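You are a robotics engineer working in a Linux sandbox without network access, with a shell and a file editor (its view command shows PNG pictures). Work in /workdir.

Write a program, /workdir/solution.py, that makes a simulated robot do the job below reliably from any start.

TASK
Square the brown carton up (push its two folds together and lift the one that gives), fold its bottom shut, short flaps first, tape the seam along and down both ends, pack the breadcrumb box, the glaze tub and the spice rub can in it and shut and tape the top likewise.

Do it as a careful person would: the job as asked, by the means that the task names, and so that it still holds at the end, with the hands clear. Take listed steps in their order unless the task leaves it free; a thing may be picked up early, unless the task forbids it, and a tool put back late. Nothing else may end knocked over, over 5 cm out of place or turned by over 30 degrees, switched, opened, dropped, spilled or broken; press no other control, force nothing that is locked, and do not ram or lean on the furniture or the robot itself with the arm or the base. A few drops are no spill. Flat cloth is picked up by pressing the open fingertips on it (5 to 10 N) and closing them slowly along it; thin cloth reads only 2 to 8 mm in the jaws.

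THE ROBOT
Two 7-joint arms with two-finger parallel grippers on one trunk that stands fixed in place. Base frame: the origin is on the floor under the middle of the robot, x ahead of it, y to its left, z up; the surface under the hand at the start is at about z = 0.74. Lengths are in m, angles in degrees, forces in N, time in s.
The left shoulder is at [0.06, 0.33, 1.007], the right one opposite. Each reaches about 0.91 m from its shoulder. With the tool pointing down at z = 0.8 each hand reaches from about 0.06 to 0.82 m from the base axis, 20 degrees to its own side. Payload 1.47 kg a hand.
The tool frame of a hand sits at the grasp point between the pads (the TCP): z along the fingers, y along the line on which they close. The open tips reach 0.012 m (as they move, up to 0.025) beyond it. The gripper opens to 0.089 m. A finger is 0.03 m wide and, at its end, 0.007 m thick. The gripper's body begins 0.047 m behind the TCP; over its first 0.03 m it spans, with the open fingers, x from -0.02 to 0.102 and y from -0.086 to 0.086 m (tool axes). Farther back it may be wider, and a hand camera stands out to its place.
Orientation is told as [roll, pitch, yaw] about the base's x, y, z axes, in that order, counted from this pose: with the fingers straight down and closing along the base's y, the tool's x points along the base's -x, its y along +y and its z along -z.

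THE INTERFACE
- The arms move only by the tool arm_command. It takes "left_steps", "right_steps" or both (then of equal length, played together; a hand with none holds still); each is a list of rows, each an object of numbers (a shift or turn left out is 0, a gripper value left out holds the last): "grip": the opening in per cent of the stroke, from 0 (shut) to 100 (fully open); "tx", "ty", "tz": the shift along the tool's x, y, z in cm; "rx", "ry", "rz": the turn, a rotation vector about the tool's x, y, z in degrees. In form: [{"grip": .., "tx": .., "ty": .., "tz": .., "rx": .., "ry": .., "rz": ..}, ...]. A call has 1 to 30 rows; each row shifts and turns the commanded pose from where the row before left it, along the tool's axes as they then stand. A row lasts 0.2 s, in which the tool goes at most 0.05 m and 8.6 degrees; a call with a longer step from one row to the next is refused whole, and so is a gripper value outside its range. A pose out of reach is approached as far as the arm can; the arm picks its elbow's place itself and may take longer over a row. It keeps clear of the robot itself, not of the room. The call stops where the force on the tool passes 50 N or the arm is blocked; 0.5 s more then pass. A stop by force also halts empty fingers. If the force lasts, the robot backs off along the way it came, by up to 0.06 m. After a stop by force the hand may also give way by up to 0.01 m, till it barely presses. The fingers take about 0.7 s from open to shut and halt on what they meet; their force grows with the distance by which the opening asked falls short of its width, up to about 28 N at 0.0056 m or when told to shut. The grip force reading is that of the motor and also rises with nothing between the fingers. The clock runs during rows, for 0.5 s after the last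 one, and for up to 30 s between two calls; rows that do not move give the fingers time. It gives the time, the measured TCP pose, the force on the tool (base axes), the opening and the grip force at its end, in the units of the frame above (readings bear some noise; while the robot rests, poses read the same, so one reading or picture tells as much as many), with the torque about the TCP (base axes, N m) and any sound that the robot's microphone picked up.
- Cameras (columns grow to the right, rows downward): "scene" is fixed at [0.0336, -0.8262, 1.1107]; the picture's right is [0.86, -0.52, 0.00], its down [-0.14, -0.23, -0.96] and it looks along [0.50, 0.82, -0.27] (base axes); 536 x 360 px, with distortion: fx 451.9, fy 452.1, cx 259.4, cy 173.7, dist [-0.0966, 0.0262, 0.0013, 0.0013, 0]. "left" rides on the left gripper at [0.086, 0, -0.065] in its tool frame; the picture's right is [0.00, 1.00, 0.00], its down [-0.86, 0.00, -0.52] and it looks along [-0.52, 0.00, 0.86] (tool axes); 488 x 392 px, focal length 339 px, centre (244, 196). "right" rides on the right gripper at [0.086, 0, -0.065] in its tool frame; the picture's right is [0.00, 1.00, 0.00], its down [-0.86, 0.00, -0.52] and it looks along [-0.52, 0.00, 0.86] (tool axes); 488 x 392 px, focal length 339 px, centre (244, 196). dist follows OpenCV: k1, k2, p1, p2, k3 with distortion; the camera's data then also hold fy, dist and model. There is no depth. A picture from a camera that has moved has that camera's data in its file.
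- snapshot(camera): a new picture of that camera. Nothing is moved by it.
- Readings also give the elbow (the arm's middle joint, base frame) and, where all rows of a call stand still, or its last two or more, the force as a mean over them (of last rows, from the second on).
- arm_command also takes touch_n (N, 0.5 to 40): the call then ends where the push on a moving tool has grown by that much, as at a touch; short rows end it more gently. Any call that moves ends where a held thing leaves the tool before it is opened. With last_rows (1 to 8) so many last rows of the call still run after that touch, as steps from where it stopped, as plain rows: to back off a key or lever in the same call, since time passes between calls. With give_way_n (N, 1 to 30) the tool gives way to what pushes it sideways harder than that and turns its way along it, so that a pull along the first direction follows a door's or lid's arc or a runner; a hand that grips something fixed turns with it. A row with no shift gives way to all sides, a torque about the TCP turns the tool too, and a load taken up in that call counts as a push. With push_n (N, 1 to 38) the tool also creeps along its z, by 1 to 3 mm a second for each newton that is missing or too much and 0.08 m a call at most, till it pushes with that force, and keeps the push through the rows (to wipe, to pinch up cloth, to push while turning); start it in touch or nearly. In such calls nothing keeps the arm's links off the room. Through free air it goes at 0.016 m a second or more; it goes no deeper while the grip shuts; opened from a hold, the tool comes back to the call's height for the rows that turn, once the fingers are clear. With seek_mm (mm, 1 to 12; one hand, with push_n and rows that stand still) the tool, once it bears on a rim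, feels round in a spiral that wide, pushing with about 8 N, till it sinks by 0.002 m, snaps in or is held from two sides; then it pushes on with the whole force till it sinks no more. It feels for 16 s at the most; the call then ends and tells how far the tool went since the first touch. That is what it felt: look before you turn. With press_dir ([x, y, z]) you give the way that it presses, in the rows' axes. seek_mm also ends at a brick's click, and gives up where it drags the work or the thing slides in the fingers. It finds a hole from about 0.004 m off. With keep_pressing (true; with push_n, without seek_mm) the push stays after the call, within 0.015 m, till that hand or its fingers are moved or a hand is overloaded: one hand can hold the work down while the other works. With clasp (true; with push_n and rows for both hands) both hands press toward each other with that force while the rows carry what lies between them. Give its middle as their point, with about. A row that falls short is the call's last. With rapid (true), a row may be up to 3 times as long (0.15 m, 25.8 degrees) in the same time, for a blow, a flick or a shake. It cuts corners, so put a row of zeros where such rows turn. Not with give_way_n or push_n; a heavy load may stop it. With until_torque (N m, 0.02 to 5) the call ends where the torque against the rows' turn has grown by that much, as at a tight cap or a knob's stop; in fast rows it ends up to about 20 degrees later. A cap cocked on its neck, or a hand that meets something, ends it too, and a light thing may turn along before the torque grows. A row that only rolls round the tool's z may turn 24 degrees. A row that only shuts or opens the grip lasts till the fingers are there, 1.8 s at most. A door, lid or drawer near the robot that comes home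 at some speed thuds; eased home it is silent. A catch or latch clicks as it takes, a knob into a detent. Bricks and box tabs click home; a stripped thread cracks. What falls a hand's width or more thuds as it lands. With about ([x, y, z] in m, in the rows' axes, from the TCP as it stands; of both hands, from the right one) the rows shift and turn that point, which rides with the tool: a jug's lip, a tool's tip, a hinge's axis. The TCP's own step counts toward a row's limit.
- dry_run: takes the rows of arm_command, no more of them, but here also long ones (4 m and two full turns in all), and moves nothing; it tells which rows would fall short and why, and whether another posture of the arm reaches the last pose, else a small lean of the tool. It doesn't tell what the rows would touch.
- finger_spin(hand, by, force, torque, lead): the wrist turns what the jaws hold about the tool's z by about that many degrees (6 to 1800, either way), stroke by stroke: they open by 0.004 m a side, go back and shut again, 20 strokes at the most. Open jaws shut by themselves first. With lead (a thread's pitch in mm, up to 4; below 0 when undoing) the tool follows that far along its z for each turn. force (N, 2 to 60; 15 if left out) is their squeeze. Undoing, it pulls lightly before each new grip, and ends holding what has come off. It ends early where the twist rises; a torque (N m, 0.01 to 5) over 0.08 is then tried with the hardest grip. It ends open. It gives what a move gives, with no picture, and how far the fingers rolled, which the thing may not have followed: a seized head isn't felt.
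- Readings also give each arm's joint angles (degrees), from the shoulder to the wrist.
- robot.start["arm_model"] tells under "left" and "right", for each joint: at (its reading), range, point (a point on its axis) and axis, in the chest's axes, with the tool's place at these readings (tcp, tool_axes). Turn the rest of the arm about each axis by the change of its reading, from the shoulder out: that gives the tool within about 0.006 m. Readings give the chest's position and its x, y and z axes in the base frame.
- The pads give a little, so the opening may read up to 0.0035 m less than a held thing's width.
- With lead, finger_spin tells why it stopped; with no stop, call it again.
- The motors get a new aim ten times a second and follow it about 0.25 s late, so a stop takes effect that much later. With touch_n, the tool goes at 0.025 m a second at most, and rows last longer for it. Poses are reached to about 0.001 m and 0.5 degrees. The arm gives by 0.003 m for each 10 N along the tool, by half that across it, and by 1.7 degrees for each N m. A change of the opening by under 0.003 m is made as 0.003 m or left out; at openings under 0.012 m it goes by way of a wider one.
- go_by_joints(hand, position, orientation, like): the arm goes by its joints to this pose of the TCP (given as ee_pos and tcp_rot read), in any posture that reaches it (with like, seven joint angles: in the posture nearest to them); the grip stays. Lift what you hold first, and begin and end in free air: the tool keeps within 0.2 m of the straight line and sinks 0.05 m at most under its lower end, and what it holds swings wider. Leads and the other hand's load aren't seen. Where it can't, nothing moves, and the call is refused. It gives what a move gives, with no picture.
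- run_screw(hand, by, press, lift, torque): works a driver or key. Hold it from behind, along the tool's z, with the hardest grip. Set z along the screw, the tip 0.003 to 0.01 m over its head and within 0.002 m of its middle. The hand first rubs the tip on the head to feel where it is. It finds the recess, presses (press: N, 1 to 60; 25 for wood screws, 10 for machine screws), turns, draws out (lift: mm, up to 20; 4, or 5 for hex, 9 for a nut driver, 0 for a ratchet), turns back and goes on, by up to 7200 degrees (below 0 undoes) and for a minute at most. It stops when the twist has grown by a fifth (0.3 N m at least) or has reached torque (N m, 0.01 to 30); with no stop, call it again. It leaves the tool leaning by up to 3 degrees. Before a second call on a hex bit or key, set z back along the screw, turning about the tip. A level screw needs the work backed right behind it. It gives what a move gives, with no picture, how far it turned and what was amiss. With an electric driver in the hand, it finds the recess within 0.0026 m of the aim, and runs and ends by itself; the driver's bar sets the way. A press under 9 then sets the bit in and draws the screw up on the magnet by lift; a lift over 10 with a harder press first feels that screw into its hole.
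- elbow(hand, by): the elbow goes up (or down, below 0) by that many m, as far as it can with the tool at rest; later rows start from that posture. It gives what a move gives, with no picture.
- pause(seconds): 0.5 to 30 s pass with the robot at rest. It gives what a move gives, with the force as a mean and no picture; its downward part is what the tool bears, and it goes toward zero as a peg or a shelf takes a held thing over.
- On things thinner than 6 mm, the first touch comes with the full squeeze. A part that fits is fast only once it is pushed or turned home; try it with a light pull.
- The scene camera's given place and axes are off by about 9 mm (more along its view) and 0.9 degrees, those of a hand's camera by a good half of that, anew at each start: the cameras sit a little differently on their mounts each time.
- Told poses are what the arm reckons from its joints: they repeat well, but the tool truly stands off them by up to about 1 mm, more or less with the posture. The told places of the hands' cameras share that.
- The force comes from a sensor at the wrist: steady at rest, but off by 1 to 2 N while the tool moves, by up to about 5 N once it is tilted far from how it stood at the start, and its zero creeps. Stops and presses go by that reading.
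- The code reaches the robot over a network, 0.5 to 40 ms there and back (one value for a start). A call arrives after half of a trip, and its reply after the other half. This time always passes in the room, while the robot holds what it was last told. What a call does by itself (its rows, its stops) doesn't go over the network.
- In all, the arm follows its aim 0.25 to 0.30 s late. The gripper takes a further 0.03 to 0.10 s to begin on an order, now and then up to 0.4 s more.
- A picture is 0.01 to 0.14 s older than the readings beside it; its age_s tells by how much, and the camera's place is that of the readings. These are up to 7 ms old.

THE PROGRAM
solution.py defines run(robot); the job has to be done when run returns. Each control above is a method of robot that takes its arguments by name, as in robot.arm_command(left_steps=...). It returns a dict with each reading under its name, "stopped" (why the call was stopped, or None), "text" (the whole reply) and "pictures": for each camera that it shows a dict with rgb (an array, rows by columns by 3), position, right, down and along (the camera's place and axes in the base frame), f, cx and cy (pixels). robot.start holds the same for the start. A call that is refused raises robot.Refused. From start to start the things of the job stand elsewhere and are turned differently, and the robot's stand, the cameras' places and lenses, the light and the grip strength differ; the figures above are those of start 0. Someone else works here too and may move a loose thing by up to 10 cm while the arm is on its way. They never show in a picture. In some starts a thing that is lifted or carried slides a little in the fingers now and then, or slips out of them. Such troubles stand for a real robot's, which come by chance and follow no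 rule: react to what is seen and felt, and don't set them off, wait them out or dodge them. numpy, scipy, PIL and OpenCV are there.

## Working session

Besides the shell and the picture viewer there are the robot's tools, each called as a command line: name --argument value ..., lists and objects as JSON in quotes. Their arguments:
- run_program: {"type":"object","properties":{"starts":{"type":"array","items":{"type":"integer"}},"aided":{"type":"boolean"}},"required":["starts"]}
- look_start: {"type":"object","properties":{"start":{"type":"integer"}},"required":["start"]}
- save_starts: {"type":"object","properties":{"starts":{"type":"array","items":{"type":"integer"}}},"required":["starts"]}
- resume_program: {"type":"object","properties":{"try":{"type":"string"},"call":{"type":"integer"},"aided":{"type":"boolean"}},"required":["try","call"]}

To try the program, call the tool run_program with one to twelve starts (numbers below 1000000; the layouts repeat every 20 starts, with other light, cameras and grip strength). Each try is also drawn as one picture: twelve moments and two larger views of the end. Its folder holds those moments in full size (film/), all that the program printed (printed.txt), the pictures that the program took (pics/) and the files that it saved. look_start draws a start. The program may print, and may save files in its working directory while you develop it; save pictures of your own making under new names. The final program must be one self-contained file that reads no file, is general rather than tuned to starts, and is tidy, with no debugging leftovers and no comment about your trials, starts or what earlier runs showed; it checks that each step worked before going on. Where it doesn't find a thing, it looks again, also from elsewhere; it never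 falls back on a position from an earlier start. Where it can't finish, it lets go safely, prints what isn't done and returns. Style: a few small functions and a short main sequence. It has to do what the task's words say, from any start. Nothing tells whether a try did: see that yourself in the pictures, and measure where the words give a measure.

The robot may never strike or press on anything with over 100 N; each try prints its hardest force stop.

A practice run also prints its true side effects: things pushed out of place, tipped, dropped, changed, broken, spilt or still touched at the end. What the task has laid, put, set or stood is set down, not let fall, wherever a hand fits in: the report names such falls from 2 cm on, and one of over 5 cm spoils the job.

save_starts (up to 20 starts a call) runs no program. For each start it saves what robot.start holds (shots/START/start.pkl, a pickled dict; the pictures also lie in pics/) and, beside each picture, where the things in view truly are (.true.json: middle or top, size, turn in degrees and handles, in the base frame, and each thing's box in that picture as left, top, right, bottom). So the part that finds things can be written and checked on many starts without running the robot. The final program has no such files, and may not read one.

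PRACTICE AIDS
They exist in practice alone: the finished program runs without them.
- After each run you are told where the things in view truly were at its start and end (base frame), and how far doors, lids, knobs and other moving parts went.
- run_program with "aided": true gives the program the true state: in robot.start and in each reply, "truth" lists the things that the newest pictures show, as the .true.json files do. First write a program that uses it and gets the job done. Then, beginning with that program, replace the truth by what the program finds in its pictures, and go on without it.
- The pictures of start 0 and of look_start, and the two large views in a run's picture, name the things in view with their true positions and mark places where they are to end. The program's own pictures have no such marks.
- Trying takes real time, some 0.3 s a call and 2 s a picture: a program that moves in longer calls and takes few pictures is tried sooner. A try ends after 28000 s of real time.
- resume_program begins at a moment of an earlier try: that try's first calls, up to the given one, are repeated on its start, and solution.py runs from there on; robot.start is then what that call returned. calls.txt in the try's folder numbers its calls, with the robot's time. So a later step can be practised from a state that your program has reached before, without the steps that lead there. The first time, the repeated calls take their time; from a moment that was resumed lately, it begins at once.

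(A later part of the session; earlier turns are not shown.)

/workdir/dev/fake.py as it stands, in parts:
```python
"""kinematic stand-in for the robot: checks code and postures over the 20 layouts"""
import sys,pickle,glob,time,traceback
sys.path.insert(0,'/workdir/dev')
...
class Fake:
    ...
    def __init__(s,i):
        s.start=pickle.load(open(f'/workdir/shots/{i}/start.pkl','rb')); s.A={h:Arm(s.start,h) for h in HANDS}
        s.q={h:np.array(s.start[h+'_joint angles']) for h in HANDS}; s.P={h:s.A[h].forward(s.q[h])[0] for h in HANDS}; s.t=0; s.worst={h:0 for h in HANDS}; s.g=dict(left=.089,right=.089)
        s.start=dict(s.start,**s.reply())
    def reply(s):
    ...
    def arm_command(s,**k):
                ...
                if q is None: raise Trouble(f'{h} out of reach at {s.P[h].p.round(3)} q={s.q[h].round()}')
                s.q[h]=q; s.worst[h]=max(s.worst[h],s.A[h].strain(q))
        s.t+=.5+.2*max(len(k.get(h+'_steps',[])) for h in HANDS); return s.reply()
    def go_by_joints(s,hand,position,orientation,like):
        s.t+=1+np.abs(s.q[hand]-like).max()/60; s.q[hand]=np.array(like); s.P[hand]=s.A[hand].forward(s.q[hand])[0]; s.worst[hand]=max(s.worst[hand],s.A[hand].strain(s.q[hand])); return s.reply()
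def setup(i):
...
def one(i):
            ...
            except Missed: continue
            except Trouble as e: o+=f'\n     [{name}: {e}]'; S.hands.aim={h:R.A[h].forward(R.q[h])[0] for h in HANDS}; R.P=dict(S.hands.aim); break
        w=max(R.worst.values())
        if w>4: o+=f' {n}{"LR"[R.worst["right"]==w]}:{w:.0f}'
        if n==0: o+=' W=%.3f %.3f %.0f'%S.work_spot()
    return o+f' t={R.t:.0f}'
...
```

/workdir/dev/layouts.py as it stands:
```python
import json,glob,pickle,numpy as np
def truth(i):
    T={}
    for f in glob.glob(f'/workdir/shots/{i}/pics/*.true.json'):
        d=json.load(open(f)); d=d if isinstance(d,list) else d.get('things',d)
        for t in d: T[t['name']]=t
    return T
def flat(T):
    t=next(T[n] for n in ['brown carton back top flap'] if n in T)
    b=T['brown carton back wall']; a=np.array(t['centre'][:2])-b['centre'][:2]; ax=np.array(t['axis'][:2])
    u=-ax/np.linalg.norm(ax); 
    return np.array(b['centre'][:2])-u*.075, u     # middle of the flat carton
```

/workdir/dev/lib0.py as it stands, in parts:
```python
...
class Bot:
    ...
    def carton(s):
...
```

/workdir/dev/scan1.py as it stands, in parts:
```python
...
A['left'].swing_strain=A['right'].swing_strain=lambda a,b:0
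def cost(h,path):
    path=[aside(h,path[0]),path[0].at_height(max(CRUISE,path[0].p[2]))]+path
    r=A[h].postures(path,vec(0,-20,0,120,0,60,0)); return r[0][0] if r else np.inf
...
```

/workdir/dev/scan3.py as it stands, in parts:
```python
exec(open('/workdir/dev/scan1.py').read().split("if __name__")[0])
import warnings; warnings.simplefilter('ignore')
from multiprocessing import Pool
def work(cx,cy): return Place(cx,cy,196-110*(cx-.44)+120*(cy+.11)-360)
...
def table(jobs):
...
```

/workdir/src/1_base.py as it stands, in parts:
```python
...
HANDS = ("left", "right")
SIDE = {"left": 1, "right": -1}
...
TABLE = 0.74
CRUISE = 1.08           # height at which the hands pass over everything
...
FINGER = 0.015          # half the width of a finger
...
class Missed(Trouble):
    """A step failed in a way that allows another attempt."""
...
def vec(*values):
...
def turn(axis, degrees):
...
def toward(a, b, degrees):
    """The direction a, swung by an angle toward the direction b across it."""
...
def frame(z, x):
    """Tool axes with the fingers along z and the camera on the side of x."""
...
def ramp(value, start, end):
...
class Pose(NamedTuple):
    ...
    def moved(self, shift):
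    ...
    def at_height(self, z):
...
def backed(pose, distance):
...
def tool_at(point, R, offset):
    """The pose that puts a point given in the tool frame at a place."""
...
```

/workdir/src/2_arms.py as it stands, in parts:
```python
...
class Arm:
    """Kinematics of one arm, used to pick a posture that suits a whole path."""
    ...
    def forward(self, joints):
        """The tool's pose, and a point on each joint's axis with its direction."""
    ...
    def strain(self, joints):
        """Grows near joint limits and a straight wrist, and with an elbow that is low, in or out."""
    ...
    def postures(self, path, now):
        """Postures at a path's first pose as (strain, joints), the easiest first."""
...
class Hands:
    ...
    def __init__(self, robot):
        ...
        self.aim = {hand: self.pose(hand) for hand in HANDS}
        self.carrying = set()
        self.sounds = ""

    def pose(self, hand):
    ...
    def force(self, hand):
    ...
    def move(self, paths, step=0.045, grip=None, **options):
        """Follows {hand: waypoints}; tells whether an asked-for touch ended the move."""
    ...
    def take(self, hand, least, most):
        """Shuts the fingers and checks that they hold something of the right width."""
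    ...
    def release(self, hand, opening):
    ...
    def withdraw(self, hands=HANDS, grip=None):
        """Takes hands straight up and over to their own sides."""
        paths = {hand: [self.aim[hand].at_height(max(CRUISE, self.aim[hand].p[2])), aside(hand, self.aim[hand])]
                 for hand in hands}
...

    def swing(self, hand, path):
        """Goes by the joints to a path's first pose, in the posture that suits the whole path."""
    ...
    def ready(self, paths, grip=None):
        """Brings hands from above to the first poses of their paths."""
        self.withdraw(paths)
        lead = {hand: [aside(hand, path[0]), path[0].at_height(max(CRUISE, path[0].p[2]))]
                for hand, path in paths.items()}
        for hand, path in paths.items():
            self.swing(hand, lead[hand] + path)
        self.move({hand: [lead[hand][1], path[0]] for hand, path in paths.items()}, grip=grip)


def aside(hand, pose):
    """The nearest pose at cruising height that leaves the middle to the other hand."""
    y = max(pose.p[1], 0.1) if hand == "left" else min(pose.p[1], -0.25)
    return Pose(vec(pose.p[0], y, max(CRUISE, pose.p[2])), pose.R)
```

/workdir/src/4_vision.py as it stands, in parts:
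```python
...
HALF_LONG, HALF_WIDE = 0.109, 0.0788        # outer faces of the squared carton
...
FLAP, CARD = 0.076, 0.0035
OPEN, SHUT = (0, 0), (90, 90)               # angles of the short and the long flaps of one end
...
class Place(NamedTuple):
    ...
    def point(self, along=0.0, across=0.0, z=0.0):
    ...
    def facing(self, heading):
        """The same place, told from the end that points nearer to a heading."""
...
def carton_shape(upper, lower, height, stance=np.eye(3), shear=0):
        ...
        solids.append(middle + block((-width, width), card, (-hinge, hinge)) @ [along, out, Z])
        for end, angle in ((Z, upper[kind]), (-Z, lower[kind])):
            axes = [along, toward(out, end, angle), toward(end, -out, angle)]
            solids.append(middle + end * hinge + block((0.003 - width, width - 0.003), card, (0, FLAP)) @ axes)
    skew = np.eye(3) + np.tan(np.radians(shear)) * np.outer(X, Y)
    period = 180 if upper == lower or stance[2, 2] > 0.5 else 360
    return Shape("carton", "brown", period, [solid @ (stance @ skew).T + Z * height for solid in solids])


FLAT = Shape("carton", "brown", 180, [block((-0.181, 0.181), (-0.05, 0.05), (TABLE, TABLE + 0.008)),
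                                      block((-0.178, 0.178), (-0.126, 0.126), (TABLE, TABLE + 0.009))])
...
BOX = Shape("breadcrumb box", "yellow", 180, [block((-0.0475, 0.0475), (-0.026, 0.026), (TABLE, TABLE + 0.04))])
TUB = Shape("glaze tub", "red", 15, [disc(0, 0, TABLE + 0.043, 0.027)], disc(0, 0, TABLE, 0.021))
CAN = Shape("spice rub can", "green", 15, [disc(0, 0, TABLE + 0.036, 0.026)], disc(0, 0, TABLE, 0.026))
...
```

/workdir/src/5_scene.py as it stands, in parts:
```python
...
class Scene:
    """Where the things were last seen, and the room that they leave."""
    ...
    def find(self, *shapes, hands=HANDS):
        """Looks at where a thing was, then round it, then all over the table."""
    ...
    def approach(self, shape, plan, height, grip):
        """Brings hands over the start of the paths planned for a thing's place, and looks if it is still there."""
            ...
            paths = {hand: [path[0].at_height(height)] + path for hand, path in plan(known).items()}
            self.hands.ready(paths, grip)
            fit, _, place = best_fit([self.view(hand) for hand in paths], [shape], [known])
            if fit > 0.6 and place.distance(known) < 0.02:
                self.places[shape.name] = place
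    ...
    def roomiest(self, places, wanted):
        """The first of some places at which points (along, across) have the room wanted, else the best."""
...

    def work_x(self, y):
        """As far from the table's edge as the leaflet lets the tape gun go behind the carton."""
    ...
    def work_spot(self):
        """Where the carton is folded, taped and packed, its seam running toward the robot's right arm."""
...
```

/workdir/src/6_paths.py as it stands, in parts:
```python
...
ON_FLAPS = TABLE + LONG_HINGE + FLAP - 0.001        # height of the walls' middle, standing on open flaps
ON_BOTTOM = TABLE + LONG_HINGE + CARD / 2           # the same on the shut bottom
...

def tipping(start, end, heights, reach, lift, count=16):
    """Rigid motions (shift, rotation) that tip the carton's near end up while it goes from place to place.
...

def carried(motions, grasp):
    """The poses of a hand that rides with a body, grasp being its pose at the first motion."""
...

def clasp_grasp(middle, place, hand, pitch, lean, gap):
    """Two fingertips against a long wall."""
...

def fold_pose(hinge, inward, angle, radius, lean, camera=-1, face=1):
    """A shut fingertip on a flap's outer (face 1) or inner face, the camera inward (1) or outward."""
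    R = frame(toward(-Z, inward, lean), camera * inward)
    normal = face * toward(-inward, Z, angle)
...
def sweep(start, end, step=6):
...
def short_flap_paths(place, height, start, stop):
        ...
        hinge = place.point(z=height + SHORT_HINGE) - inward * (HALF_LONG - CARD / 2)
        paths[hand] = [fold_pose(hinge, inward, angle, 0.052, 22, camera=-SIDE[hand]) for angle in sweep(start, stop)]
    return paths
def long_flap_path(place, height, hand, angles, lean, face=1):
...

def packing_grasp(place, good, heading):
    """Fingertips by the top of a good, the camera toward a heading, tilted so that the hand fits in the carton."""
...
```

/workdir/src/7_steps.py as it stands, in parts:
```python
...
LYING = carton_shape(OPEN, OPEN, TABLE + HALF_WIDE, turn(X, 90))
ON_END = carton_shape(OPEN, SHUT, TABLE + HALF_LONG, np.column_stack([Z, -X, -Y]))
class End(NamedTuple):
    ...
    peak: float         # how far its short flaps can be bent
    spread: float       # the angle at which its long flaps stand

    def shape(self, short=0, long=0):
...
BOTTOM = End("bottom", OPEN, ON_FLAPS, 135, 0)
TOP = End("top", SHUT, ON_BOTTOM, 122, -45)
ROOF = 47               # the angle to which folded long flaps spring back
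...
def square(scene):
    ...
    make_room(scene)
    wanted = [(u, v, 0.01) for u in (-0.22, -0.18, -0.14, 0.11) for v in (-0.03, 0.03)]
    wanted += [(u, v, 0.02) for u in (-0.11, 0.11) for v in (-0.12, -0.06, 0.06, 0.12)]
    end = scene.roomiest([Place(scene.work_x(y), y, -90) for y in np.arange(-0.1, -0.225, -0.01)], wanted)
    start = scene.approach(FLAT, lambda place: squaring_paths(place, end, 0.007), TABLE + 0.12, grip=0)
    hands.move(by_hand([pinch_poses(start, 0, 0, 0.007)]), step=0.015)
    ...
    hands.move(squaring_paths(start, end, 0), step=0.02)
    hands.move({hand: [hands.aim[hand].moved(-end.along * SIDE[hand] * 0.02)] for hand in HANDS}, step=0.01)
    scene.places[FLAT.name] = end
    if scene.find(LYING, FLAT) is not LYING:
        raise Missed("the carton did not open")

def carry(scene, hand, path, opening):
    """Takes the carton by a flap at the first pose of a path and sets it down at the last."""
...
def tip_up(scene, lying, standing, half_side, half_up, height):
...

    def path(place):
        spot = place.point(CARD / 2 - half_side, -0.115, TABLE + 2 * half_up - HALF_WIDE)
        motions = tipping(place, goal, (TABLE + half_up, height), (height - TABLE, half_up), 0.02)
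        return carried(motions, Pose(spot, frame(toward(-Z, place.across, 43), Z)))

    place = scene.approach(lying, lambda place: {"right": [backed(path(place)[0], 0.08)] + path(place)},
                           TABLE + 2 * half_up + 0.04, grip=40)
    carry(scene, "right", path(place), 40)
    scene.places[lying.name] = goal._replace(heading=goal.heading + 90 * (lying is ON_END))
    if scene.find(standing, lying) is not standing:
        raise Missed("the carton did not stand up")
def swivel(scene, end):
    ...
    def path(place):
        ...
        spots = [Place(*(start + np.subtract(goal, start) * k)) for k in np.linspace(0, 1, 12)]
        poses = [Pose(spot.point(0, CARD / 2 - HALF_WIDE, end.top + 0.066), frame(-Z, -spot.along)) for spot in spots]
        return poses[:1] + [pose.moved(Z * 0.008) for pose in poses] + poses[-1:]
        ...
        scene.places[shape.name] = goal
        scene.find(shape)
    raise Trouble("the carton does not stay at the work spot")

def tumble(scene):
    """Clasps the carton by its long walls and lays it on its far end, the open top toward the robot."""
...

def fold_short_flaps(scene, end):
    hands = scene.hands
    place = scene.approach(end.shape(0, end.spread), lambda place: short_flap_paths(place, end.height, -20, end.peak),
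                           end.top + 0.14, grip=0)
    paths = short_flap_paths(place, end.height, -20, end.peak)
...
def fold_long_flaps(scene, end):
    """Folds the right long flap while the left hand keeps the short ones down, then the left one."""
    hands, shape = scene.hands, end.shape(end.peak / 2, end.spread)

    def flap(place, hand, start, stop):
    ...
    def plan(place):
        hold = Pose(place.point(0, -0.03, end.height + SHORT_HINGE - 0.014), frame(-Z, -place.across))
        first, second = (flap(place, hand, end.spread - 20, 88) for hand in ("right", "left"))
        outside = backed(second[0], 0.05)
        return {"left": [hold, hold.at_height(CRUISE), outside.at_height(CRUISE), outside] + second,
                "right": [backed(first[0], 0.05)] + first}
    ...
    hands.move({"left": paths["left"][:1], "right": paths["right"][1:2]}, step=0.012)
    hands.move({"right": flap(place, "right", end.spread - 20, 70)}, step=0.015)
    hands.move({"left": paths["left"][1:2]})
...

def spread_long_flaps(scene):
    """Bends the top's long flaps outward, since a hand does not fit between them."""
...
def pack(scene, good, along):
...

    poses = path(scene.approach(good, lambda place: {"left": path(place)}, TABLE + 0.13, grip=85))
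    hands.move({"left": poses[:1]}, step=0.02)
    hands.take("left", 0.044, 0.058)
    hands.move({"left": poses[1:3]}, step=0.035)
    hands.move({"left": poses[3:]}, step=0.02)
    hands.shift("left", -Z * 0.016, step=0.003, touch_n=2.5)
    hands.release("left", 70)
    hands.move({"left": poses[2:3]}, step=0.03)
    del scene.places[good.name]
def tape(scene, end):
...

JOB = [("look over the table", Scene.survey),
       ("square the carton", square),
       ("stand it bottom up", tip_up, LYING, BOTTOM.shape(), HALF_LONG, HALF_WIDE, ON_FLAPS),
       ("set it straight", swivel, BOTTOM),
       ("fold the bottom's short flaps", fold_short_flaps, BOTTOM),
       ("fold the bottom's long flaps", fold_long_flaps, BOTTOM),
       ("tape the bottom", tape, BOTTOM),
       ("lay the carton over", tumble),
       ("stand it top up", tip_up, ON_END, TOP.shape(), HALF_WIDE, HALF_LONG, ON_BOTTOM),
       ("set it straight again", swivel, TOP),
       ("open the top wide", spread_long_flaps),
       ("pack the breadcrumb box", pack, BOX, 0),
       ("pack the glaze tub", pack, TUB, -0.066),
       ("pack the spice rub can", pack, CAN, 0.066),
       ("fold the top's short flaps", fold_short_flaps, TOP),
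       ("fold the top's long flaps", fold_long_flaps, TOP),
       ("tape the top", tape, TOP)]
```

```bash
cd /workdir
python3 - <<'E'
s=open('src/2_arms.py').read()
s=s.replace('''        self.carrying = set()
''','''        self.clear = CRUISE         # the height from which the hands are free to leave
        self.carrying = set()
''')
s=s.replace('''        paths = {hand: [self.aim[hand].at_height(max(CRUISE, self.aim[hand].p[2])), aside(hand, self.aim[hand])]''',
'''        paths = {hand: [self.aim[hand].at_height(max(self.clear, self.aim[hand].p[2])), aside(hand, self.aim[hand])]''')
a=s.index('        lead = {hand: [aside'); b=s.index('def aside')
s=s[:a]+'''        for hand, path in paths.items():
            self.swing(hand, [aside(hand, path[0])] + path)
        self.move({hand: path[:1] for hand, path in paths.items()}, grip=grip)


'''+s[b:]
s=s.replace('''    return Pose(vec(pose.p[0], y, max(CRUISE, pose.p[2])), pose.R)''','''    return Pose(vec(np.clip(pose.p[0], 0.3, 0.55), y, max(CRUISE, pose.p[2])), pose.R)''')
open('src/2_arms.py','w').write(s)

s=open('src/5_scene.py').read()
s=s.replace('''            self.hands.ready(paths, grip)
''','''            self.hands.ready(paths, grip)
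            self.hands.clear = height
''')
a=s.index('    def work_x')
s=s[:a]+'''    def spots(self, gap, farthest, heading):
        """Places from left to right at a distance before the leaflet, which keeps them off the table's edge."""
        spots = [(min(farthest, np.polyval(self.leaflet, y) - gap), y) for y in np.arange(-0.08, -0.225, -0.01)]
        return [Place(x, y, heading(x, y)) for x, y in spots]

    def squaring_spot(self):
        wanted = [(u, v, 0.01) for u in (-0.22, -0.18, -0.14, 0.11) for v in (-0.03, 0.03)]
        wanted += [(u, v, 0.02) for u in (-0.11, 0.11) for v in (-0.12, -0.06, 0.06, 0.12)]
        return self.roomiest(self.spots(0.22, 0.52, lambda x, y: -90), wanted)

    def folding_spot(self):
        """Where the carton has a short flap toward each hand and leaves room to pick up the goods."""
        wanted = [(u, v, room) for u, room in ((-0.11, 0.085), (0.11, 0.02)) for v in (-0.08, 0, 0.08)]
        return self.roomiest(self.spots(0.24, 0.49, lambda x, y: -90), wanted)

    def taping_spot(self):
        """Where the carton's seam runs past the right shoulder and the tape gun fits behind it."""
        places = self.spots(0.21, 0.52, lambda x, y: -164 - 110 * (x - 0.44) + 120 * (y + 0.11))
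        return self.roomiest(places, [(0, 0, 0.165)])
'''
open('src/5_scene.py','w').write(s)

s=open('src/6_paths.py').read()
a=s.index('def tipping'); b=s.index('def carried')
s=s[:a]+'''def tipping(start, end, heights, lift):
    """Poses of the carton's middle while its near end is tipped up and it goes from place to place."""
    motions = []
    for k in np.linspace(0, 1, 16):
        place = Place(*(start + np.subtract(end, start) * vec(k, k, ramp(k, 0.2, 1))))
        z = TABLE + lift + toward(X, Y, 90 * k)[:2] @ (np.array(heights) - TABLE)
        motions.append(Pose(place.point(z=z), turn(Z, place.heading) @ turn(X, -90 * k)))
    return [motions[0].at_height(heights[0])] + motions + [motions[-1].at_height(heights[1])]


'''+s[b:]
a=s.index('def clasp_grasp'); b=s.index('def fold_pose')
s=s[:a]+'''def clasp_grasp(place, hand, half_width, z):
    """Two fingertips against one of the carton's side walls."""
    inward = place.along * SIDE[hand]
    R = frame(toward(toward(-Z, place.across, 40), inward, 46), -inward)
    return tool_at(place.point(z=z) - inward * half_width, R, vec(-FINGER, 0, 0.019))


'''+s[b:]
s=s.replace('0.052, 22, camera=-SIDE[hand])','0.052, 22)').replace('def fold_pose(hinge, inward, angle, radius, lean, camera=-1, face=1):','def fold_pose(hinge, inward, angle, radius, lean, face=1):')
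s=s.replace('''inner face, the camera inward (1) or outward."""
    R = frame(toward(-Z, inward, lean), camera * inward)''','''inner face (-1), the hand leaning outward."""
    R = frame(toward(-Z, inward, lean), -inward)''')
open('src/6_paths.py','w').write(s)

s=open('src/7_steps.py').read()
a=s.index('    wanted = [(u, v, 0.01) for u in (-0.22'); b=s.index('    start = scene.approach(FLAT, lambda place: squaring')
s=s[:a]+'    end = scene.squaring_spot()\n'+s[b:]
s=s.replace('''    hands.move({hand: [hands.aim[hand].moved(-end.along * SIDE[hand] * 0.02)] for hand in HANDS}, step=0.01)
''','''    hands.move({hand: [hands.aim[hand].moved(-end.along * SIDE[hand] * 0.02)] for hand in HANDS}, step=0.01)
    hands.clear = TABLE + 0.21
''')
a=s.index('def carry('); b=s.index('def fold_short_flaps')
s=s[:a]+'''def tumble(scene, before, start, goal, half_width, heights):
    """Clasps the carton between both hands and tips its near end up; start tells its place as they face it."""
    hands = scene.hands

    def paths(place, gap):
        motions = tipping(start(place), goal, heights, 0.012)
        z = max(heights[0], TABLE + 0.1)
        return {hand: carried(motions, clasp_grasp(start(place), hand, half_width + gap, z)) for hand in HANDS}

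    place = scene.approach(before, lambda place: paths(place, 0.025), heights[0] + 0.13, grip=55)
    hands.move(part(paths(place, 0.025), 0, 1))
    free = hands.force("right") - hands.force("left")
    for gap in (0.006, *np.arange(0.003, -0.007, -0.0015)):
        hands.move(part(paths(place, gap), 0, 1), step=0.006)
        if (hands.force("right") - hands.force("left") - free) @ start(place).along > 4:
            break
    else:
        raise Missed("the carton's walls were not felt")
    hands.move(part(paths(place, gap), 1), step=0.03, clasp=True, push_n=5)
    hands.move(part(paths(place, 0.03), -1), step=0.008)
    hands.clear = heights[1] + 0.13
    scene.places[before.name] = goal


def stand_up(scene):
    tumble(scene, LYING, lambda place: place, scene.folding_spot(), HALF_LONG, (TABLE + HALF_WIDE, ON_FLAPS))
    if scene.find(BOTTOM.shape(), LYING) is LYING:
        raise Missed("the carton did not stand up")


def lay_over(scene):
    spot = scene.taping_spot()
    goal = Place(spot.x + 0.04, spot.y, -90)
    tumble(scene, BOTTOM.shape(*SHUT), lambda place: place._replace(heading=place.heading + 90), goal,
           HALF_WIDE, (ON_FLAPS, TABLE + HALF_LONG))
    scene.find(ON_END)


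def carry(hands, path):
    """Takes the carton by a flap at the first pose of a path and sets it down at the last."""
    hands.move({"right": [backed(path[0], 0.04)]})
    hands.move({"right": path[:1]}, step=0.015)
    hands.take("right", 0.0005, 0.008)
    hands.move({"right": path[:-1]}, step=0.025)
    hands.move({"right": path[-1:]}, step=0.006)


def let_flap_go(hands):
    hands.release("right", 40)
    hands.move({"right": [backed(hands.aim["right"], 0.05)]}, step=0.025)


def open_upward(scene):
    """Stands the carton on its bottom by one long flap, and bends the other outward to let a hand in."""
    hands, goal = scene.hands, scene.folding_spot()

    def path(place):
        motions = tipping(place, goal._replace(heading=goal.heading - 90), (TABLE + HALF_LONG, ON_BOTTOM), 0.02)
        spot = place.point(CARD / 2 - HALF_WIDE, -0.112, TABLE + HALF_LONG + 0.025)
        return carried(motions, Pose(spot, frame(toward(-Z, place.across, 43), Z)))

    def spreading(place):
        return {"left": long_flap_path(place, TOP.height, "left", [*sweep(25, -85), *sweep(-75, -35, 15)], 0, face=-1)}

    place = scene.approach(ON_END, lambda place: {"right": [backed(path(place)[0], 0.08)] + path(place)},
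                           TABLE + 0.26, grip=40)
    carry(hands, path(place))
    scene.places[ON_END.name] = goal
    hands.move(spreading(scene.approach(TOP.shape(), spreading, TOP.top + 0.125, grip=0)), step=0.02)
    let_flap_go(hands)
    if scene.find(TOP.shape(0, TOP.long), TOP.shape()) is TOP.shape():
        raise Missed("the long flap did not stay open")


def swivel(scene, end):
    """Turns the standing carton by its far long flap so that its seam runs toward the robot."""
    goal, shape = scene.taping_spot(), end.shape(end.peak / 2, end.long)

    def path(place):
        spots = [Place(*(place + np.subtract(goal, place) * k)) for k in np.linspace(0, 1, 12)]
        poses = [Pose(spot.point(0, HALF_WIDE - CARD / 2, end.top + 0.06), frame(-Z, spot.along)) for spot in spots]
        return poses[:1] + [pose.moved(Z * 0.008) for pose in poses] + poses[-1:]

    scene.find(shape)
    carry(scene.hands, path(scene.approach(shape, lambda place: {"right": path(place)}, end.top + 0.125, grip=40)))
    let_flap_go(scene.hands)
    scene.places[shape.name] = goal
    scene.find(shape)


'''+s[b:]
s=s.replace('''    spread: float       # the angle at which its long flaps stand
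''','''    long: tuple         # the angles at which its right and left long flaps stand before they are folded
''').replace('135, 0)','135, (0, 0))').replace('122, -45)','122, (0, -45))')
s=s.replace('end.shape(0, end.spread), lambda','end.shape(0, end.long), lambda').replace('end.top + 0.14','end.top + 0.125')
s=s.replace('end.shape(end.peak / 2, end.spread)','end.shape(end.peak / 2, end.long)')
s=s.replace('''        first, second = (flap(place, hand, end.spread - 20, 88) for hand in ("right", "left"))
''','''        first, second = flap(place, "right", -20, 88), flap(place, "left", end.long[1] - 20, 88)
''').replace('hold.at_height(CRUISE), outside.at_height(CRUISE)','hold.at_height(clear), outside.at_height(clear)')
s=s.replace('''    scene.find(shape)
    place = scene.approach(shape, plan, end.top + 0.125, grip={"left": 100, "right": 0})''','''    clear = end.top + 0.125
    place = scene.approach(shape, plan, clear, grip={"left": 100, "right": 0})''')
s=s.replace('flap(place, "right", end.spread - 20, 70)','flap(place, "right", -20, 70)')
a=s.index('def spread_long_flaps'); b=s.index('def pack')
s=s[:a]+s[b:]
a=s.index('    def path(place):\n        heading = carton'); b=s.index('    poses = path(scene.approach(good')
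s=s[:a]+'''    def path(place):
        heading = carton.heading + (270 if good is BOX else 540 if along > 0 else 360)
        start = place.facing(280).heading if good is BOX else 270 if place.y > 0.22 else 450
        goal = Place(*carton.point(along, -0.012)[:2], heading)
        spots = [Place(*(place + np.subtract(goal, place) * k)) for k in np.linspace(0, 1, 8)]
        over = [packing_grasp(spot, good, start + (heading - start) * k).moved(Z * 0.195)
                for spot, k in zip(spots, np.linspace(0, 1, 8))]
        return [over[0].moved(-Z * 0.195), *over, over[-1].moved(-Z * 0.177)]

'''+s[b:]
s=s.replace('poses[1:3]','poses[1:-1]').replace('poses[3:]}, step=0.02)\n    hands.shift','poses[-1:]}, step=0.02)\n    hands.shift').replace('''poses[2:3]}, step=0.03)''','''poses[-2:-1]}, step=0.03)''')
a=s.index('JOB = ')
s=s[:a]+'''JOB = [("look over the table", Scene.survey),
       ("square the carton", square),
       ("stand it bottom up", stand_up),
       ("fold the bottom's short flaps", fold_short_flaps, BOTTOM),
       ("turn the bottom's seam to the tape gun", swivel, BOTTOM),
       ("fold the bottom's long flaps", fold_long_flaps, BOTTOM),
       ("tape the bottom", tape, BOTTOM),
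       ("lay the carton over", lay_over),
       ("stand it top up", open_upward),
       ("pack the breadcrumb box", pack, BOX, 0),
       ("pack the glaze tub", pack, TUB, 0.066),
       ("pack the spice rub can", pack, CAN, -0.066),
       ("fold the top's short flaps", fold_short_flaps, TOP),
       ("turn the top's seam to the tape gun", swivel, TOP),
       ("fold the top's long flaps", fold_long_flaps, TOP),
       ("tape the top", tape, TOP)]
'''
s=s.replace('''    if scene.find(TOP.shape(0, TOP.long), TOP.shape()) is TOP.shape():''','''    wide = TOP.shape(0, TOP.long)
    if scene.find(wide, TOP.shape()) is not wide:''')
open('src/7_steps.py','w').write(s)

s=open('src/6_paths.py').read()
s=s.replace('''def tipping(''','''def part(paths, start, stop=None):
    return {hand: path[start:stop] for hand, path in paths.items()}


def tipping(''')
open('src/6_paths.py','w').write(s)

s=open('src/4_vision.py').read()
s=s.replace('''        for end, angle in ((Z, upper[kind]), (-Z, lower[kind])):
''','''        for end, angles in ((Z, upper[kind]), (-Z, lower[kind])):
            angle = np.broadcast_to(angles, 2)[int(side < 0)]
''')
s=s.replace("    period = 180 if upper == lower or stance[2, 2] > 0.5 else 360\n","    period = 180 if upper == lower or stance[2, 2] > 0.5 and np.ptp(upper[1]) == 0 else 360\n")
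open('src/4_vision.py','w').write(s)
t=open('dev/fake.py').read()
t=t.replace("if n==0: o+=' W=%.3f %.3f %.0f'%S.work_spot()","if n==0: o+=' S=%.2f %.2f F=%.2f %.2f W=%.2f %.2f %.0f'%(*S.squaring_spot()[:2],*S.folding_spot()[:2],*S.taping_spot())").replace("import sys,","import warnings; warnings.simplefilter('ignore')\nimport sys,")
t=t.replace("S.hands.aim={h:R.A[h].forward(R.q[h])[0] for h in HANDS}; R.P=dict(S.hands.aim); break","R.q={h:np.array(R.start[h+'_joint angles']) for h in HANDS}; R.P={h:R.A[h].forward(R.q[h])[0] for h in HANDS}; S.hands.aim=dict(R.P); S.hands.reading=R.reply(); break")
open('dev/fake.py','w').write(t)
E
time OMP_NUM_THREADS=1 python3 dev/fake.py
```

```text
 0 0L:16 S=0.39 -0.08 F=0.37 -0.09 W=0.40 -0.08 -156 1L:5 2L:14 7L:8 12L:27 14L:168 15L:4 t=549
 1 S=0.44 -0.17 F=0.41 -0.13 W=0.44 -0.11 -164 2L:8 6L:46 7L:9 11L:80 14L:6 15L:6 t=533
 2 0L:12 S=0.38 -0.11 F=0.36 -0.12 W=0.39 -0.08 -155 2L:7 7L:7 11L:4 14L:6 15L:4 t=542
 3 0L:20 S=0.48 -0.08 F=0.46 -0.13 W=0.49 -0.08 -165 1L:6 2L:18
     [turn the bottom's seam to the tape gun: the right arm has no posture for its next path]
     [fold the bottom's long flaps: the right arm has no posture for its next path] 5L:20
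     [tape the bottom: the left arm has no posture for its next path] 6L:20
     [lay the carton over: the left arm has no posture for its next path] 7L:20 8L:20 9L:4 13R:12 t=383
 4 0L:6 S=0.48 -0.08 F=0.46 -0.08 W=0.49 -0.08 -166 1L:6 2L:9
     [turn the bottom's seam to the tape gun: the right arm has no posture for its next path]
     [fold the bottom's long flaps: the right arm has no posture for its next path] 5L:6
     [tape the bottom: the left arm has no posture for its next path] 6L:6
     [lay the carton over: the left arm has no posture for its next path] 7L:6 8L:6
     [pack the breadcrumb box: the left arm has no posture for its next path] 10L:7 12R:5 13R:11 t=367
 5 S=0.42 -0.16 F=0.40 -0.14 W=0.43 -0.10 -161 1L:18 2L:8 5L:4 6L:6 7L:9 14L:7 15L:6 t=516
 6 0L:12 S=0.44 -0.08 F=0.42 -0.12 W=0.45 -0.08 -161 1L:17 2L:14 6L:46 7L:9 10L:26 15L:49 t=530
 7 0L:59 S=0.37 -0.08 F=0.35 -0.08 W=0.38 -0.08 -154 1L:5 2L:13 7L:8 10L:7 11L:6 14L:5 15L:4 t=530
 8 S=0.40 -0.08 F=0.38 -0.08 W=0.41 -0.08 -157
     [stand it bottom up: the left arm has no posture for its next path] 2L:19 7L:8 10L:4 11L:16 14L:6 15L:5 t=529
 9 0L:12 S=0.46 -0.13 F=0.43 -0.14 W=0.48 -0.08 -165 1L:9 2L:9
     [turn the bottom's seam to the tape gun: the right arm has no posture for its next path]
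     [fold the bottom's long flaps: the right arm has no posture for its next path] 5L:12
     [tape the bottom: the left arm has no posture for its next path] 6L:12
     [lay the carton over: the left arm has no posture for its next path] 7L:12 8L:12
     [turn the top's seam to the tape gun: the right arm has no posture for its next path]
     [fold the top's long flaps: the right arm has no posture for its next path] 14L:12
     [tape the top: the left arm has no posture for its next path] 15L:12 t=234
10 0R:5 S=0.37 -0.08 F=0.35 -0.08 W=0.38 -0.08 -154 1L:8 2L:13 7L:8 9L:7 10L:8 11L:5 14L:5 15L:4 t=519
11 0L:92 S=0.42 -0.08 F=0.40 -0.08 W=0.43 -0.08 -160 1L:11
     [stand it bottom up: the left arm has no posture for its next path] 3L:95 4R:7 6L:41 7L:9 10L:5 11L:10 14L:5 15L:6 t=506
12 0L:17 S=0.52 -0.15 F=0.49 -0.12 W=0.52 -0.09 -170 1L:15 2L:25 4R:10
     [tape the bottom: the right arm has no posture for its next path] 7L:17 10L:5 13R:6
     [tape the top: the right arm has no posture for its next path] t=385
13 0L:10 S=0.46 -0.19 F=0.44 -0.16 W=0.47 -0.13 -170 1L:24
     [stand it bottom up: the left arm has no posture for its next path] 3L:10
     [turn the bottom's seam to the tape gun: the right arm has no posture for its next path]
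     [fold the bottom's long flaps: the right arm has no posture for its next path] 5L:10
     [tape the bottom: the left arm has no posture for its next path] 6L:10
     [lay the carton over: the left arm has no posture for its next path] 7L:10 8L:10 11L:8
     [turn the top's seam to the tape gun: the right arm has no posture for its next path]
     [fold the top's long flaps: the right arm has no posture for its next path] 14L:10
     [tape the top: the left arm has no posture for its next path] 15L:10 t=231
14 0L:56 S=0.42 -0.10 F=0.41 -0.08 W=0.44 -0.08 -160 1L:12
     [stand it bottom up: the left arm has no posture for its next path] 3L:56 6L:41 7L:9 9L:5 14L:5 15L:6 t=507
15 0L:49 S=0.49 -0.08 F=0.47 -0.13 W=0.50 -0.08 -167 1L:5 2L:7 4R:11 6L:64 7L:16 13R:8 15L:68 t=569
16 0L:23 S=0.41 -0.08 F=0.39 -0.13 W=0.42 -0.08 -158 1L:7 2L:10 5L:4 7L:9 9L:7 10L:5 14L:7 15L:5 t=526
17 0L:24 S=0.50 -0.08 F=0.48 -0.08 W=0.51 -0.08 -168 1L:4 2L:6 4R:9 6L:67 7L:15 9L:8 10L:9 11L:5 13R:6 15L:70 t=528
18 0L:17 S=0.41 -0.12 F=0.39 -0.12 W=0.42 -0.08 -159 1L:17 2L:8 5L:4 7L:9 9L:13 10L:27 14L:7 15L:5 t=528
19 0R:6 S=0.48 -0.08 F=0.46 -0.08 W=0.49 -0.08 -166 1L:6 2L:9
     [turn the bottom's seam to the tape gun: the right arm has no posture for its next path]
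     [fold the bottom's long flaps: the right arm has no posture for its next path] 5R:6
     [tape the bottom: the left arm has no posture for its next path]
     [lay the carton over: the left arm has no posture for its next path] 7R:6 8R:6
     [pack the breadcrumb box: the left arm has no posture for its next path] 11L:5 12R:6 13R:12 t=367
real	1m58.109s
user	3m38.277s
sys	0m0.254s
```

```bash
cd /workdir && python3 - <<'E'
t=open('dev/fake.py').read()
t=t.replace("s.q[h]=q; s.worst[h]=max(s.worst[h],s.A[h].strain(q))","s.q[h]=q; s.see(h,'rows')")
t=t.replace("s.worst[hand]=max(s.worst[hand],s.A[hand].strain(s.q[hand])); return","s.see(hand,'joints'); return")
t=t.replace("    def go_by_joints(","""    def see(s,h,how):
        A=s.A[h]; q=s.q[h]; w=A.strain(q)
        if w>s.worst[h]:
            _,pts,ax=A.forward(q); s.worst[h]=w
            fn=[f.name+':'+str(f.lineno) for f in traceback.extract_stack() if 'src/' in f.filename]
            s.why[h]=f"{how} {'>'.join(fn[:4])} p={s.P[h].p.round(2)} q={q.round().astype(int)} elbow y={pts[3][1]:.2f} z={pts[3][2]:.2f} out={(pts[3]+.1*ax[3])[1]:.3f}"
    def go_by_joints(""")
t=t.replace("s.t=0; s.worst","s.t=0; s.why={}; s.worst")
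t=t.replace("""        if w>4: o+=f' {n}{"LR"[R.worst["right"]==w]}:{w:.0f}'""","""        h=HANDS[R.worst["right"]==w]
        if w>LIM: o+=f'\\n   {n}{h[0]} {w:.0f} {R.why[h]}' if VERB else f' {n}{h[0].upper()}:{w:.0f}'""")
t=t.replace("GUNS=","import os; VERB=os.environ.get('V'); LIM=float(os.environ.get('LIM',4)); STEPS=eval(os.environ.get('STEPS','range(99)'))\nGUNS=",1)
open('dev/fake.py','w').write(t)
E
V=1 OMP_NUM_THREADS=1 python3 dev/fake.py 0 1 11 15
```

```text
 0
   0l 16 rows views_from:42>withdraw:205>move:148 p=[0.42 0.2  1.05] q=[  25  -20   -4  123   -1   77 -159] elbow y=0.35 z=1.30 out=0.448 S=0.39 -0.08 F=0.37 -0.09 W=0.40 -0.08 -156
   1l 5 rows square:70>find:77>views_from:42>withdraw:205 p=[0.39 0.1  1.08] q=[  5 -27  12 129  36  71   6] elbow y=0.33 z=1.29 out=0.423
   2l 14 rows stand_up:99>tumble:93>move:148 p=[0.39 0.07 0.87] q=[-16  23  29 124  47  75  97] elbow y=0.35 z=1.26 out=0.446
   7l 8 rows lay_over:107>tumble:92>move:148 p=[0.44 0.03 0.85] q=[-119  -49  121  108   82  112   86] elbow y=0.14 z=1.18 out=0.217
   12l 27 rows fold_short_flaps:167>approach:87>ready:231>withdraw:205 p=[0.35 0.1  1.08] q=[-63  30 124 110 -30  99 -24] elbow y=0.42 z=1.27 out=0.456
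   14l 168 rows fold_long_flaps:204>find:77>views_from:42>withdraw:205 p=[0.38 0.1  1.08] q=[-105   46  144  140  -17   52  163] elbow y=0.51 z=1.24 out=0.575
   15l 4 rows tape:239>shift:173>move:148 p=[ 0.32 -0.11  0.86] q=[ -46  -48  105  115   26   51 -106] elbow y=0.13 z=1.19 out=0.160 t=544
 1 S=0.44 -0.17 F=0.41 -0.13 W=0.44 -0.11 -164
   2l 8 rows stand_up:99>tumble:92>move:148 p=[0.44 0.01 0.87] q=[-119  -44  124  108   80  108   90] elbow y=0.15 z=1.20 out=0.232
   6l 46 rows tape:264>ready:231>withdraw:205>move:148 p=[0.3  0.1  1.08] q=[-59  51 144 131 -52 102 -72] elbow y=0.49 z=1.23 out=0.475
   7l 10 rows lay_over:107>tumble:92>move:148 p=[ 0.48 -0.    0.85] q=[-127  -51  130   96   83  109   92] elbow y=0.16 z=1.17 out=0.233
   11l 80 rows pack:221>approach:87>ready:231>withdraw:205 p=[0.4  0.1  1.08] q=[ 99 -37 -52 118 -21  77 143] elbow y=0.47 z=1.26 out=0.525
   14l 6 rows fold_long_flaps:197>move:148 p=[ 0.42 -0.05  0.83] q=[ 15  25  34 114 -19  46 171] elbow y=0.26 z=1.26 out=0.326
   15l 6 rows tape:264>ready:231>withdraw:205>move:148 p=[0.3  0.1  1.08] q=[  18  -43   31  135   -3   72 -115] elbow y=0.35 z=1.25 out=0.425 t=545
11
   0l 92 rows views_from:42>withdraw:205>move:148 p=[0.41 0.22 1.06] q=[  71  -32  -41  123  -21   83 -143] elbow y=0.46 z=1.28 out=0.534 S=0.42 -0.08 F=0.40 -0.08 W=0.43 -0.08 -160
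   1l 11 rows square:70>find:77>views_from:42>withdraw:205 p=[0.42 0.1  1.08] q=[ 19 -19   0 124  31  68   9] elbow y=0.35 z=1.30 out=0.440
     [stand it bottom up: the left arm has no posture for its next path]
   3l 95 rows fold_short_flaps:167>approach:87>ready:231>withdraw:205 p=[0.41 0.22 1.04] q=[  70  -32  -42  127  -21   80 -142] elbow y=0.46 z=1.28 out=0.536
   4r 7 rows swivel:159>carry:118>move:148 p=[ 0.46 -0.15  0.98] q=[-46 -16  65 121  16  66 171] elbow y=-0.26 z=1.30 out=-0.163
   6l 41 rows tape:264>ready:231>withdraw:205>move:148 p=[0.3  0.1  1.08] q=[-58  49 143 130 -51 103 -68] elbow y=0.48 z=1.23 out=0.469
   7l 9 rows lay_over:107>tumble:92>move:148 p=[0.48 0.03 0.85] q=[-128  -51  127   98   81  111   89] elbow y=0.16 z=1.17 out=0.236
   10l 5 joints pack:221>approach:87>ready:233>swing:215 p=[0.53 0.21 1.08] q=[ 15  -1  -6 101  12  79  96] elbow y=0.32 z=1.30 out=0.422
   11l 10 rows pack:221>approach:87>ready:231>withdraw:205 p=[0.39 0.1  1.08] q=[ 26 -20   2 120  12  74 116] elbow y=0.35 z=1.30 out=0.438
   14l 5 rows fold_long_flaps:197>move:148 p=[ 0.42 -0.05  0.83] q=[ 16  25  33 113 -19  47 169] elbow y=0.26 z=1.25 out=0.325
   15l 6 rows tape:264>ready:231>withdraw:205>move:148 p=[0.3  0.1  1.08] q=[  18  -43   31  136   -3   71 -116] elbow y=0.36 z=1.25 out=0.426 t=520
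15
   0l 49 rows views_from:42>withdraw:205>move:148 p=[0.41 0.21 1.05] q=[  52  -25  -27  124  -11   79 -151] elbow y=0.41 z=1.29 out=0.495 S=0.49 -0.08 F=0.47 -0.13 W=0.50 -0.08 -167
   1l 5 rows square:70>find:77>views_from:42>withdraw:205 p=[0.49 0.1  1.08] q=[ 20  -6  -4 111  30  69   6] elbow y=0.33 z=1.30 out=0.423
   2l 7 joints stand_up:99>tumble:83>approach:87>ready:233 p=[0.49 0.1  1.08] q=[ 10 -23   8 140  74  37  38] elbow y=0.34 z=1.30 out=0.430
   4r 11 rows swivel:162>find:77>views_from:42>withdraw:205 p=[ 0.52 -0.16  1.04] q=[ 97  17 -86 101  17  79 175] elbow y=-0.23 z=1.29 out=-0.141
   6l 64 rows tape:264>ready:231>withdraw:205>move:148 p=[0.37 0.1  1.08] q=[-67  46 138 128 -55  91 -86] elbow y=0.49 z=1.24 out=0.498
   7l 16 rows lay_over:109>find:77>views_from:42>withdraw:205 p=[0.55 0.1  1.08] q=[-13  34  24  71  43 106 125] elbow y=0.35 z=1.22 out=0.451
   13r 8 rows swivel:162>find:77>views_from:42>withdraw:205 p=[ 0.52 -0.2   1.03] q=[102  15 -94 107  16  75 170] elbow y=-0.25 z=1.29 out=-0.151
   15l 68 rows tape:264>ready:231>withdraw:205>move:148 p=[0.37 0.1  1.08] q=[-71  43 140 129 -52  88 -88] elbow y=0.48 z=1.25 out=0.502 t=537
```

```bash
cd /workdir && python3 - <<'E'
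s=open('src/2_arms.py').read()
s=s.replace('''            self.swing(hand, [aside(hand, path[0])] + path)
''','''            leaving = path[-1].at_height(max(path[0].p[2], path[-1].p[2]))
            self.swing(hand, [aside(hand, path[0]), *path, leaving, aside(hand, leaving)])
''').replace('''max(pose.p[1], 0.1) if hand == "left" else min(pose.p[1], -0.25)''','''max(pose.p[1], 0.05) if hand == "left" else min(pose.p[1], -0.27)''')
open('src/2_arms.py','w').write(s)
s=open('src/7_steps.py').read()
s=s.replace('frame(-Z, spot.along)) for spot in spots]','frame(-Z, -spot.along)) for spot in spots]')
open('src/7_steps.py','w').write(s)
t=open('dev/scan1.py').read()
t=t.replace("path=[aside(h,path[0]),path[0].at_height(max(CRUISE,path[0].p[2]))]+path","up=lambda p:p.at_height(max(hov,p.p[2])); path=[aside(h,path[0]),up(path[0])]+path+[up(path[-1]),aside(h,path[-1])]").replace("def cost(h,path):","def cost(h,path,hov=1.):")
open('dev/scan1.py','w').write(t)
E
cat > dev/scan4.py <<'E'
exec(open('/workdir/dev/scan3.py').read().split("if __name__")[0])
def cg(place, hand, half, z, pitch, lean, cam):
    inward = place.along * SIDE[hand]
    R = frame(toward(toward(-Z, place.across, pitch), inward, lean), cam*inward)
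    return tool_at(place.point(z=z) - inward * half, R, vec(cam*FINGER, 0, 0.019))
def clasp(cx,cy,hand,kind,pitch,lean,cam,hd):
    if kind==0: P=Place(cx-.01,cy,hd); G=Place(cx-.03,cy,hd); H=(TABLE+HALF_WIDE,ON_FLAPS); half=.109
    else: P=work(cx,cy); P=P._replace(heading=P.heading+90); G=Place(cx+.04,cy,hd); H=(ON_FLAPS,TABLE+.109); half=.079
    m=tipping(P,G,H,.012)[1:-1:3]
    return cost(hand,carried(m,cg(P,hand,half+.01,max(H[0],.84),pitch,lean,cam)))
def row(a):
    f=globals()[a[0]]
    return f'{a}: '+' '.join('%5.1f'%f(cx,cy,*a[1:]) for cx in (.385,.46,.52) for cy in (-.08,-.14))
if __name__=='__main__':
    table([('clasp','left',k,p,l,-1,-90) for k in (0,1) for p in (35,45,55) for l in (28,38,48)]+[('clasp','left',0,45,l,-1,hd) for hd in(-75,-105) for l in (28,38,48)])
E
time OMP_NUM_THREADS=1 python3 dev/scan4.py
```

```text
Traceback (most recent call last):
  File "/workdir/dev/scan4.py", line 1, in <module>
    exec(open('/workdir/dev/scan3.py').read().split("if __name__")[0])
    ~~~~^^^^^^^^^^^^^^^^^^^^^^^^^^^^^^^^^^^^^^^^^^^^^^^^^^^^^^^^^^^^^^
  File "<string>", line 1
    exec(open('/workdir/dev/scan1.py').read().split("
                                                    ^
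SyntaxError: unterminated string literal (detected at line 1)

real	0m0.059s
user	0m0.041s
sys	0m0.014s
```

```bash
cd /workdir && cat > dev/scanlib.py <<'E'
import pickle,time,sys,warnings,glob; warnings.simplefilter('ignore')
from multiprocessing import Pool
for f in sorted(glob.glob('/workdir/src/*.py')): exec(open(f).read())
s=pickle.load(open('/workdir/shots/0/start.pkl','rb')); A={h:Arm(s,h) for h in HANDS}
A['left'].swing_strain=A['right'].swing_strain=lambda a,b:0
def best(h,path,hov=1.):
    up=lambda p:p.at_height(max(hov,p.p[2])); path=[aside(h,path[0]),up(path[0])]+path+[up(path[-1]),aside(h,path[-1])]
    r=A[h].postures(path,vec(0,-20,0,120,0,60,0)); return r[0] if r else (np.inf,None)
def cost(*a): return best(*a)[0]
def work(cx,cy): return Place(cx,cy,196-110*(cx-.44)+120*(cy+.11)-360)
SPOTS=[(cx,cy) for cx in (.385,.46,.52) for cy in (-.08,-.14)]
def row(a): return f'{a}: '+' '.join('%5.1f'%globals()[a[0]](cx,cy,*a[1:]) for cx,cy in SPOTS)
def table(jobs):
    for r in Pool(2).imap(row,jobs): print(r,flush=True)
E
sed -i '1s|.*|exec(open("/workdir/dev/scanlib.py").read())|; /^def row/,+2d' dev/scan4.py; time OMP_NUM_THREADS=1 python3 dev/scan4.py
```

```text
('clasp', 'left', 0, 35, 28, -1, -90):   6.4   8.3   9.6  10.1   9.1  12.8
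('clasp', 'left', 0, 35, 38, -1, -90):   7.1   5.8   4.8   5.7   2.7   4.6
('clasp', 'left', 0, 35, 48, -1, -90):   9.5   9.6   7.9   6.9   4.5   3.6
('clasp', 'left', 0, 45, 28, -1, -90):   5.2   6.9   8.3   8.8   9.7  10.6
('clasp', 'left', 0, 45, 38, -1, -90):   4.8   3.1  11.1   8.2   5.6   7.0
('clasp', 'left', 0, 45, 48, -1, -90):   7.7   7.7  11.8   7.9   5.9   4.7
('clasp', 'left', 0, 55, 28, -1, -90):   8.8  14.4  14.0   7.8   8.4   9.4
('clasp', 'left', 0, 55, 38, -1, -90):   6.0   9.4  19.5   7.2   8.2   9.0
('clasp', 'left', 0, 55, 48, -1, -90):   4.9  23.4  10.8   6.9   8.1   6.6
('clasp', 'left', 1, 35, 28, -1, -90):   9.3   9.6  11.3  11.8   inf   inf
('clasp', 'left', 1, 35, 38, -1, -90):   8.9   9.2  10.8  10.9  11.1   9.2
('clasp', 'left', 1, 35, 48, -1, -90):   8.4   8.7  10.1  10.3   4.2   4.6
('clasp', 'left', 1, 45, 28, -1, -90):   8.1   8.5  10.2  10.6  68.3   inf
('clasp', 'left', 1, 45, 38, -1, -90):   7.9   8.3   9.6   9.9  10.9  11.9
('clasp', 'left', 1, 45, 48, -1, -90):   7.3   7.9   8.9   9.5   7.6   4.4
('clasp', 'left', 1, 55, 28, -1, -90):  13.1  21.6  11.8   9.8  10.4  11.6
('clasp', 'left', 1, 55, 38, -1, -90):  32.9  12.4  29.5   9.1   9.7  11.0
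('clasp', 'left', 1, 55, 48, -1, -90):  45.5  16.4  10.4   8.8   9.3   6.6
('clasp', 'left', 0, 45, 28, -1, -75):  64.3  47.6  46.0   6.6   8.1   8.4
('clasp', 'left', 0, 45, 38, -1, -75):   5.5   9.4   8.7  19.6   7.3   7.6
('clasp', 'left', 0, 45, 48, -1, -75):  10.5   8.8   8.5  10.7  13.0   7.1
('clasp', 'left', 0, 45, 28, -1, -105):   2.3   7.9   3.0   6.3   inf   inf
('clasp', 'left', 0, 45, 38, -1, -105):   3.5   6.3   2.4   1.7   inf   inf
('clasp', 'left', 0, 45, 48, -1, -105):   4.6   5.4   4.6   4.7   2.6   1.6
real	0m15.186s
user	0m28.162s
sys	0m0.130s
```

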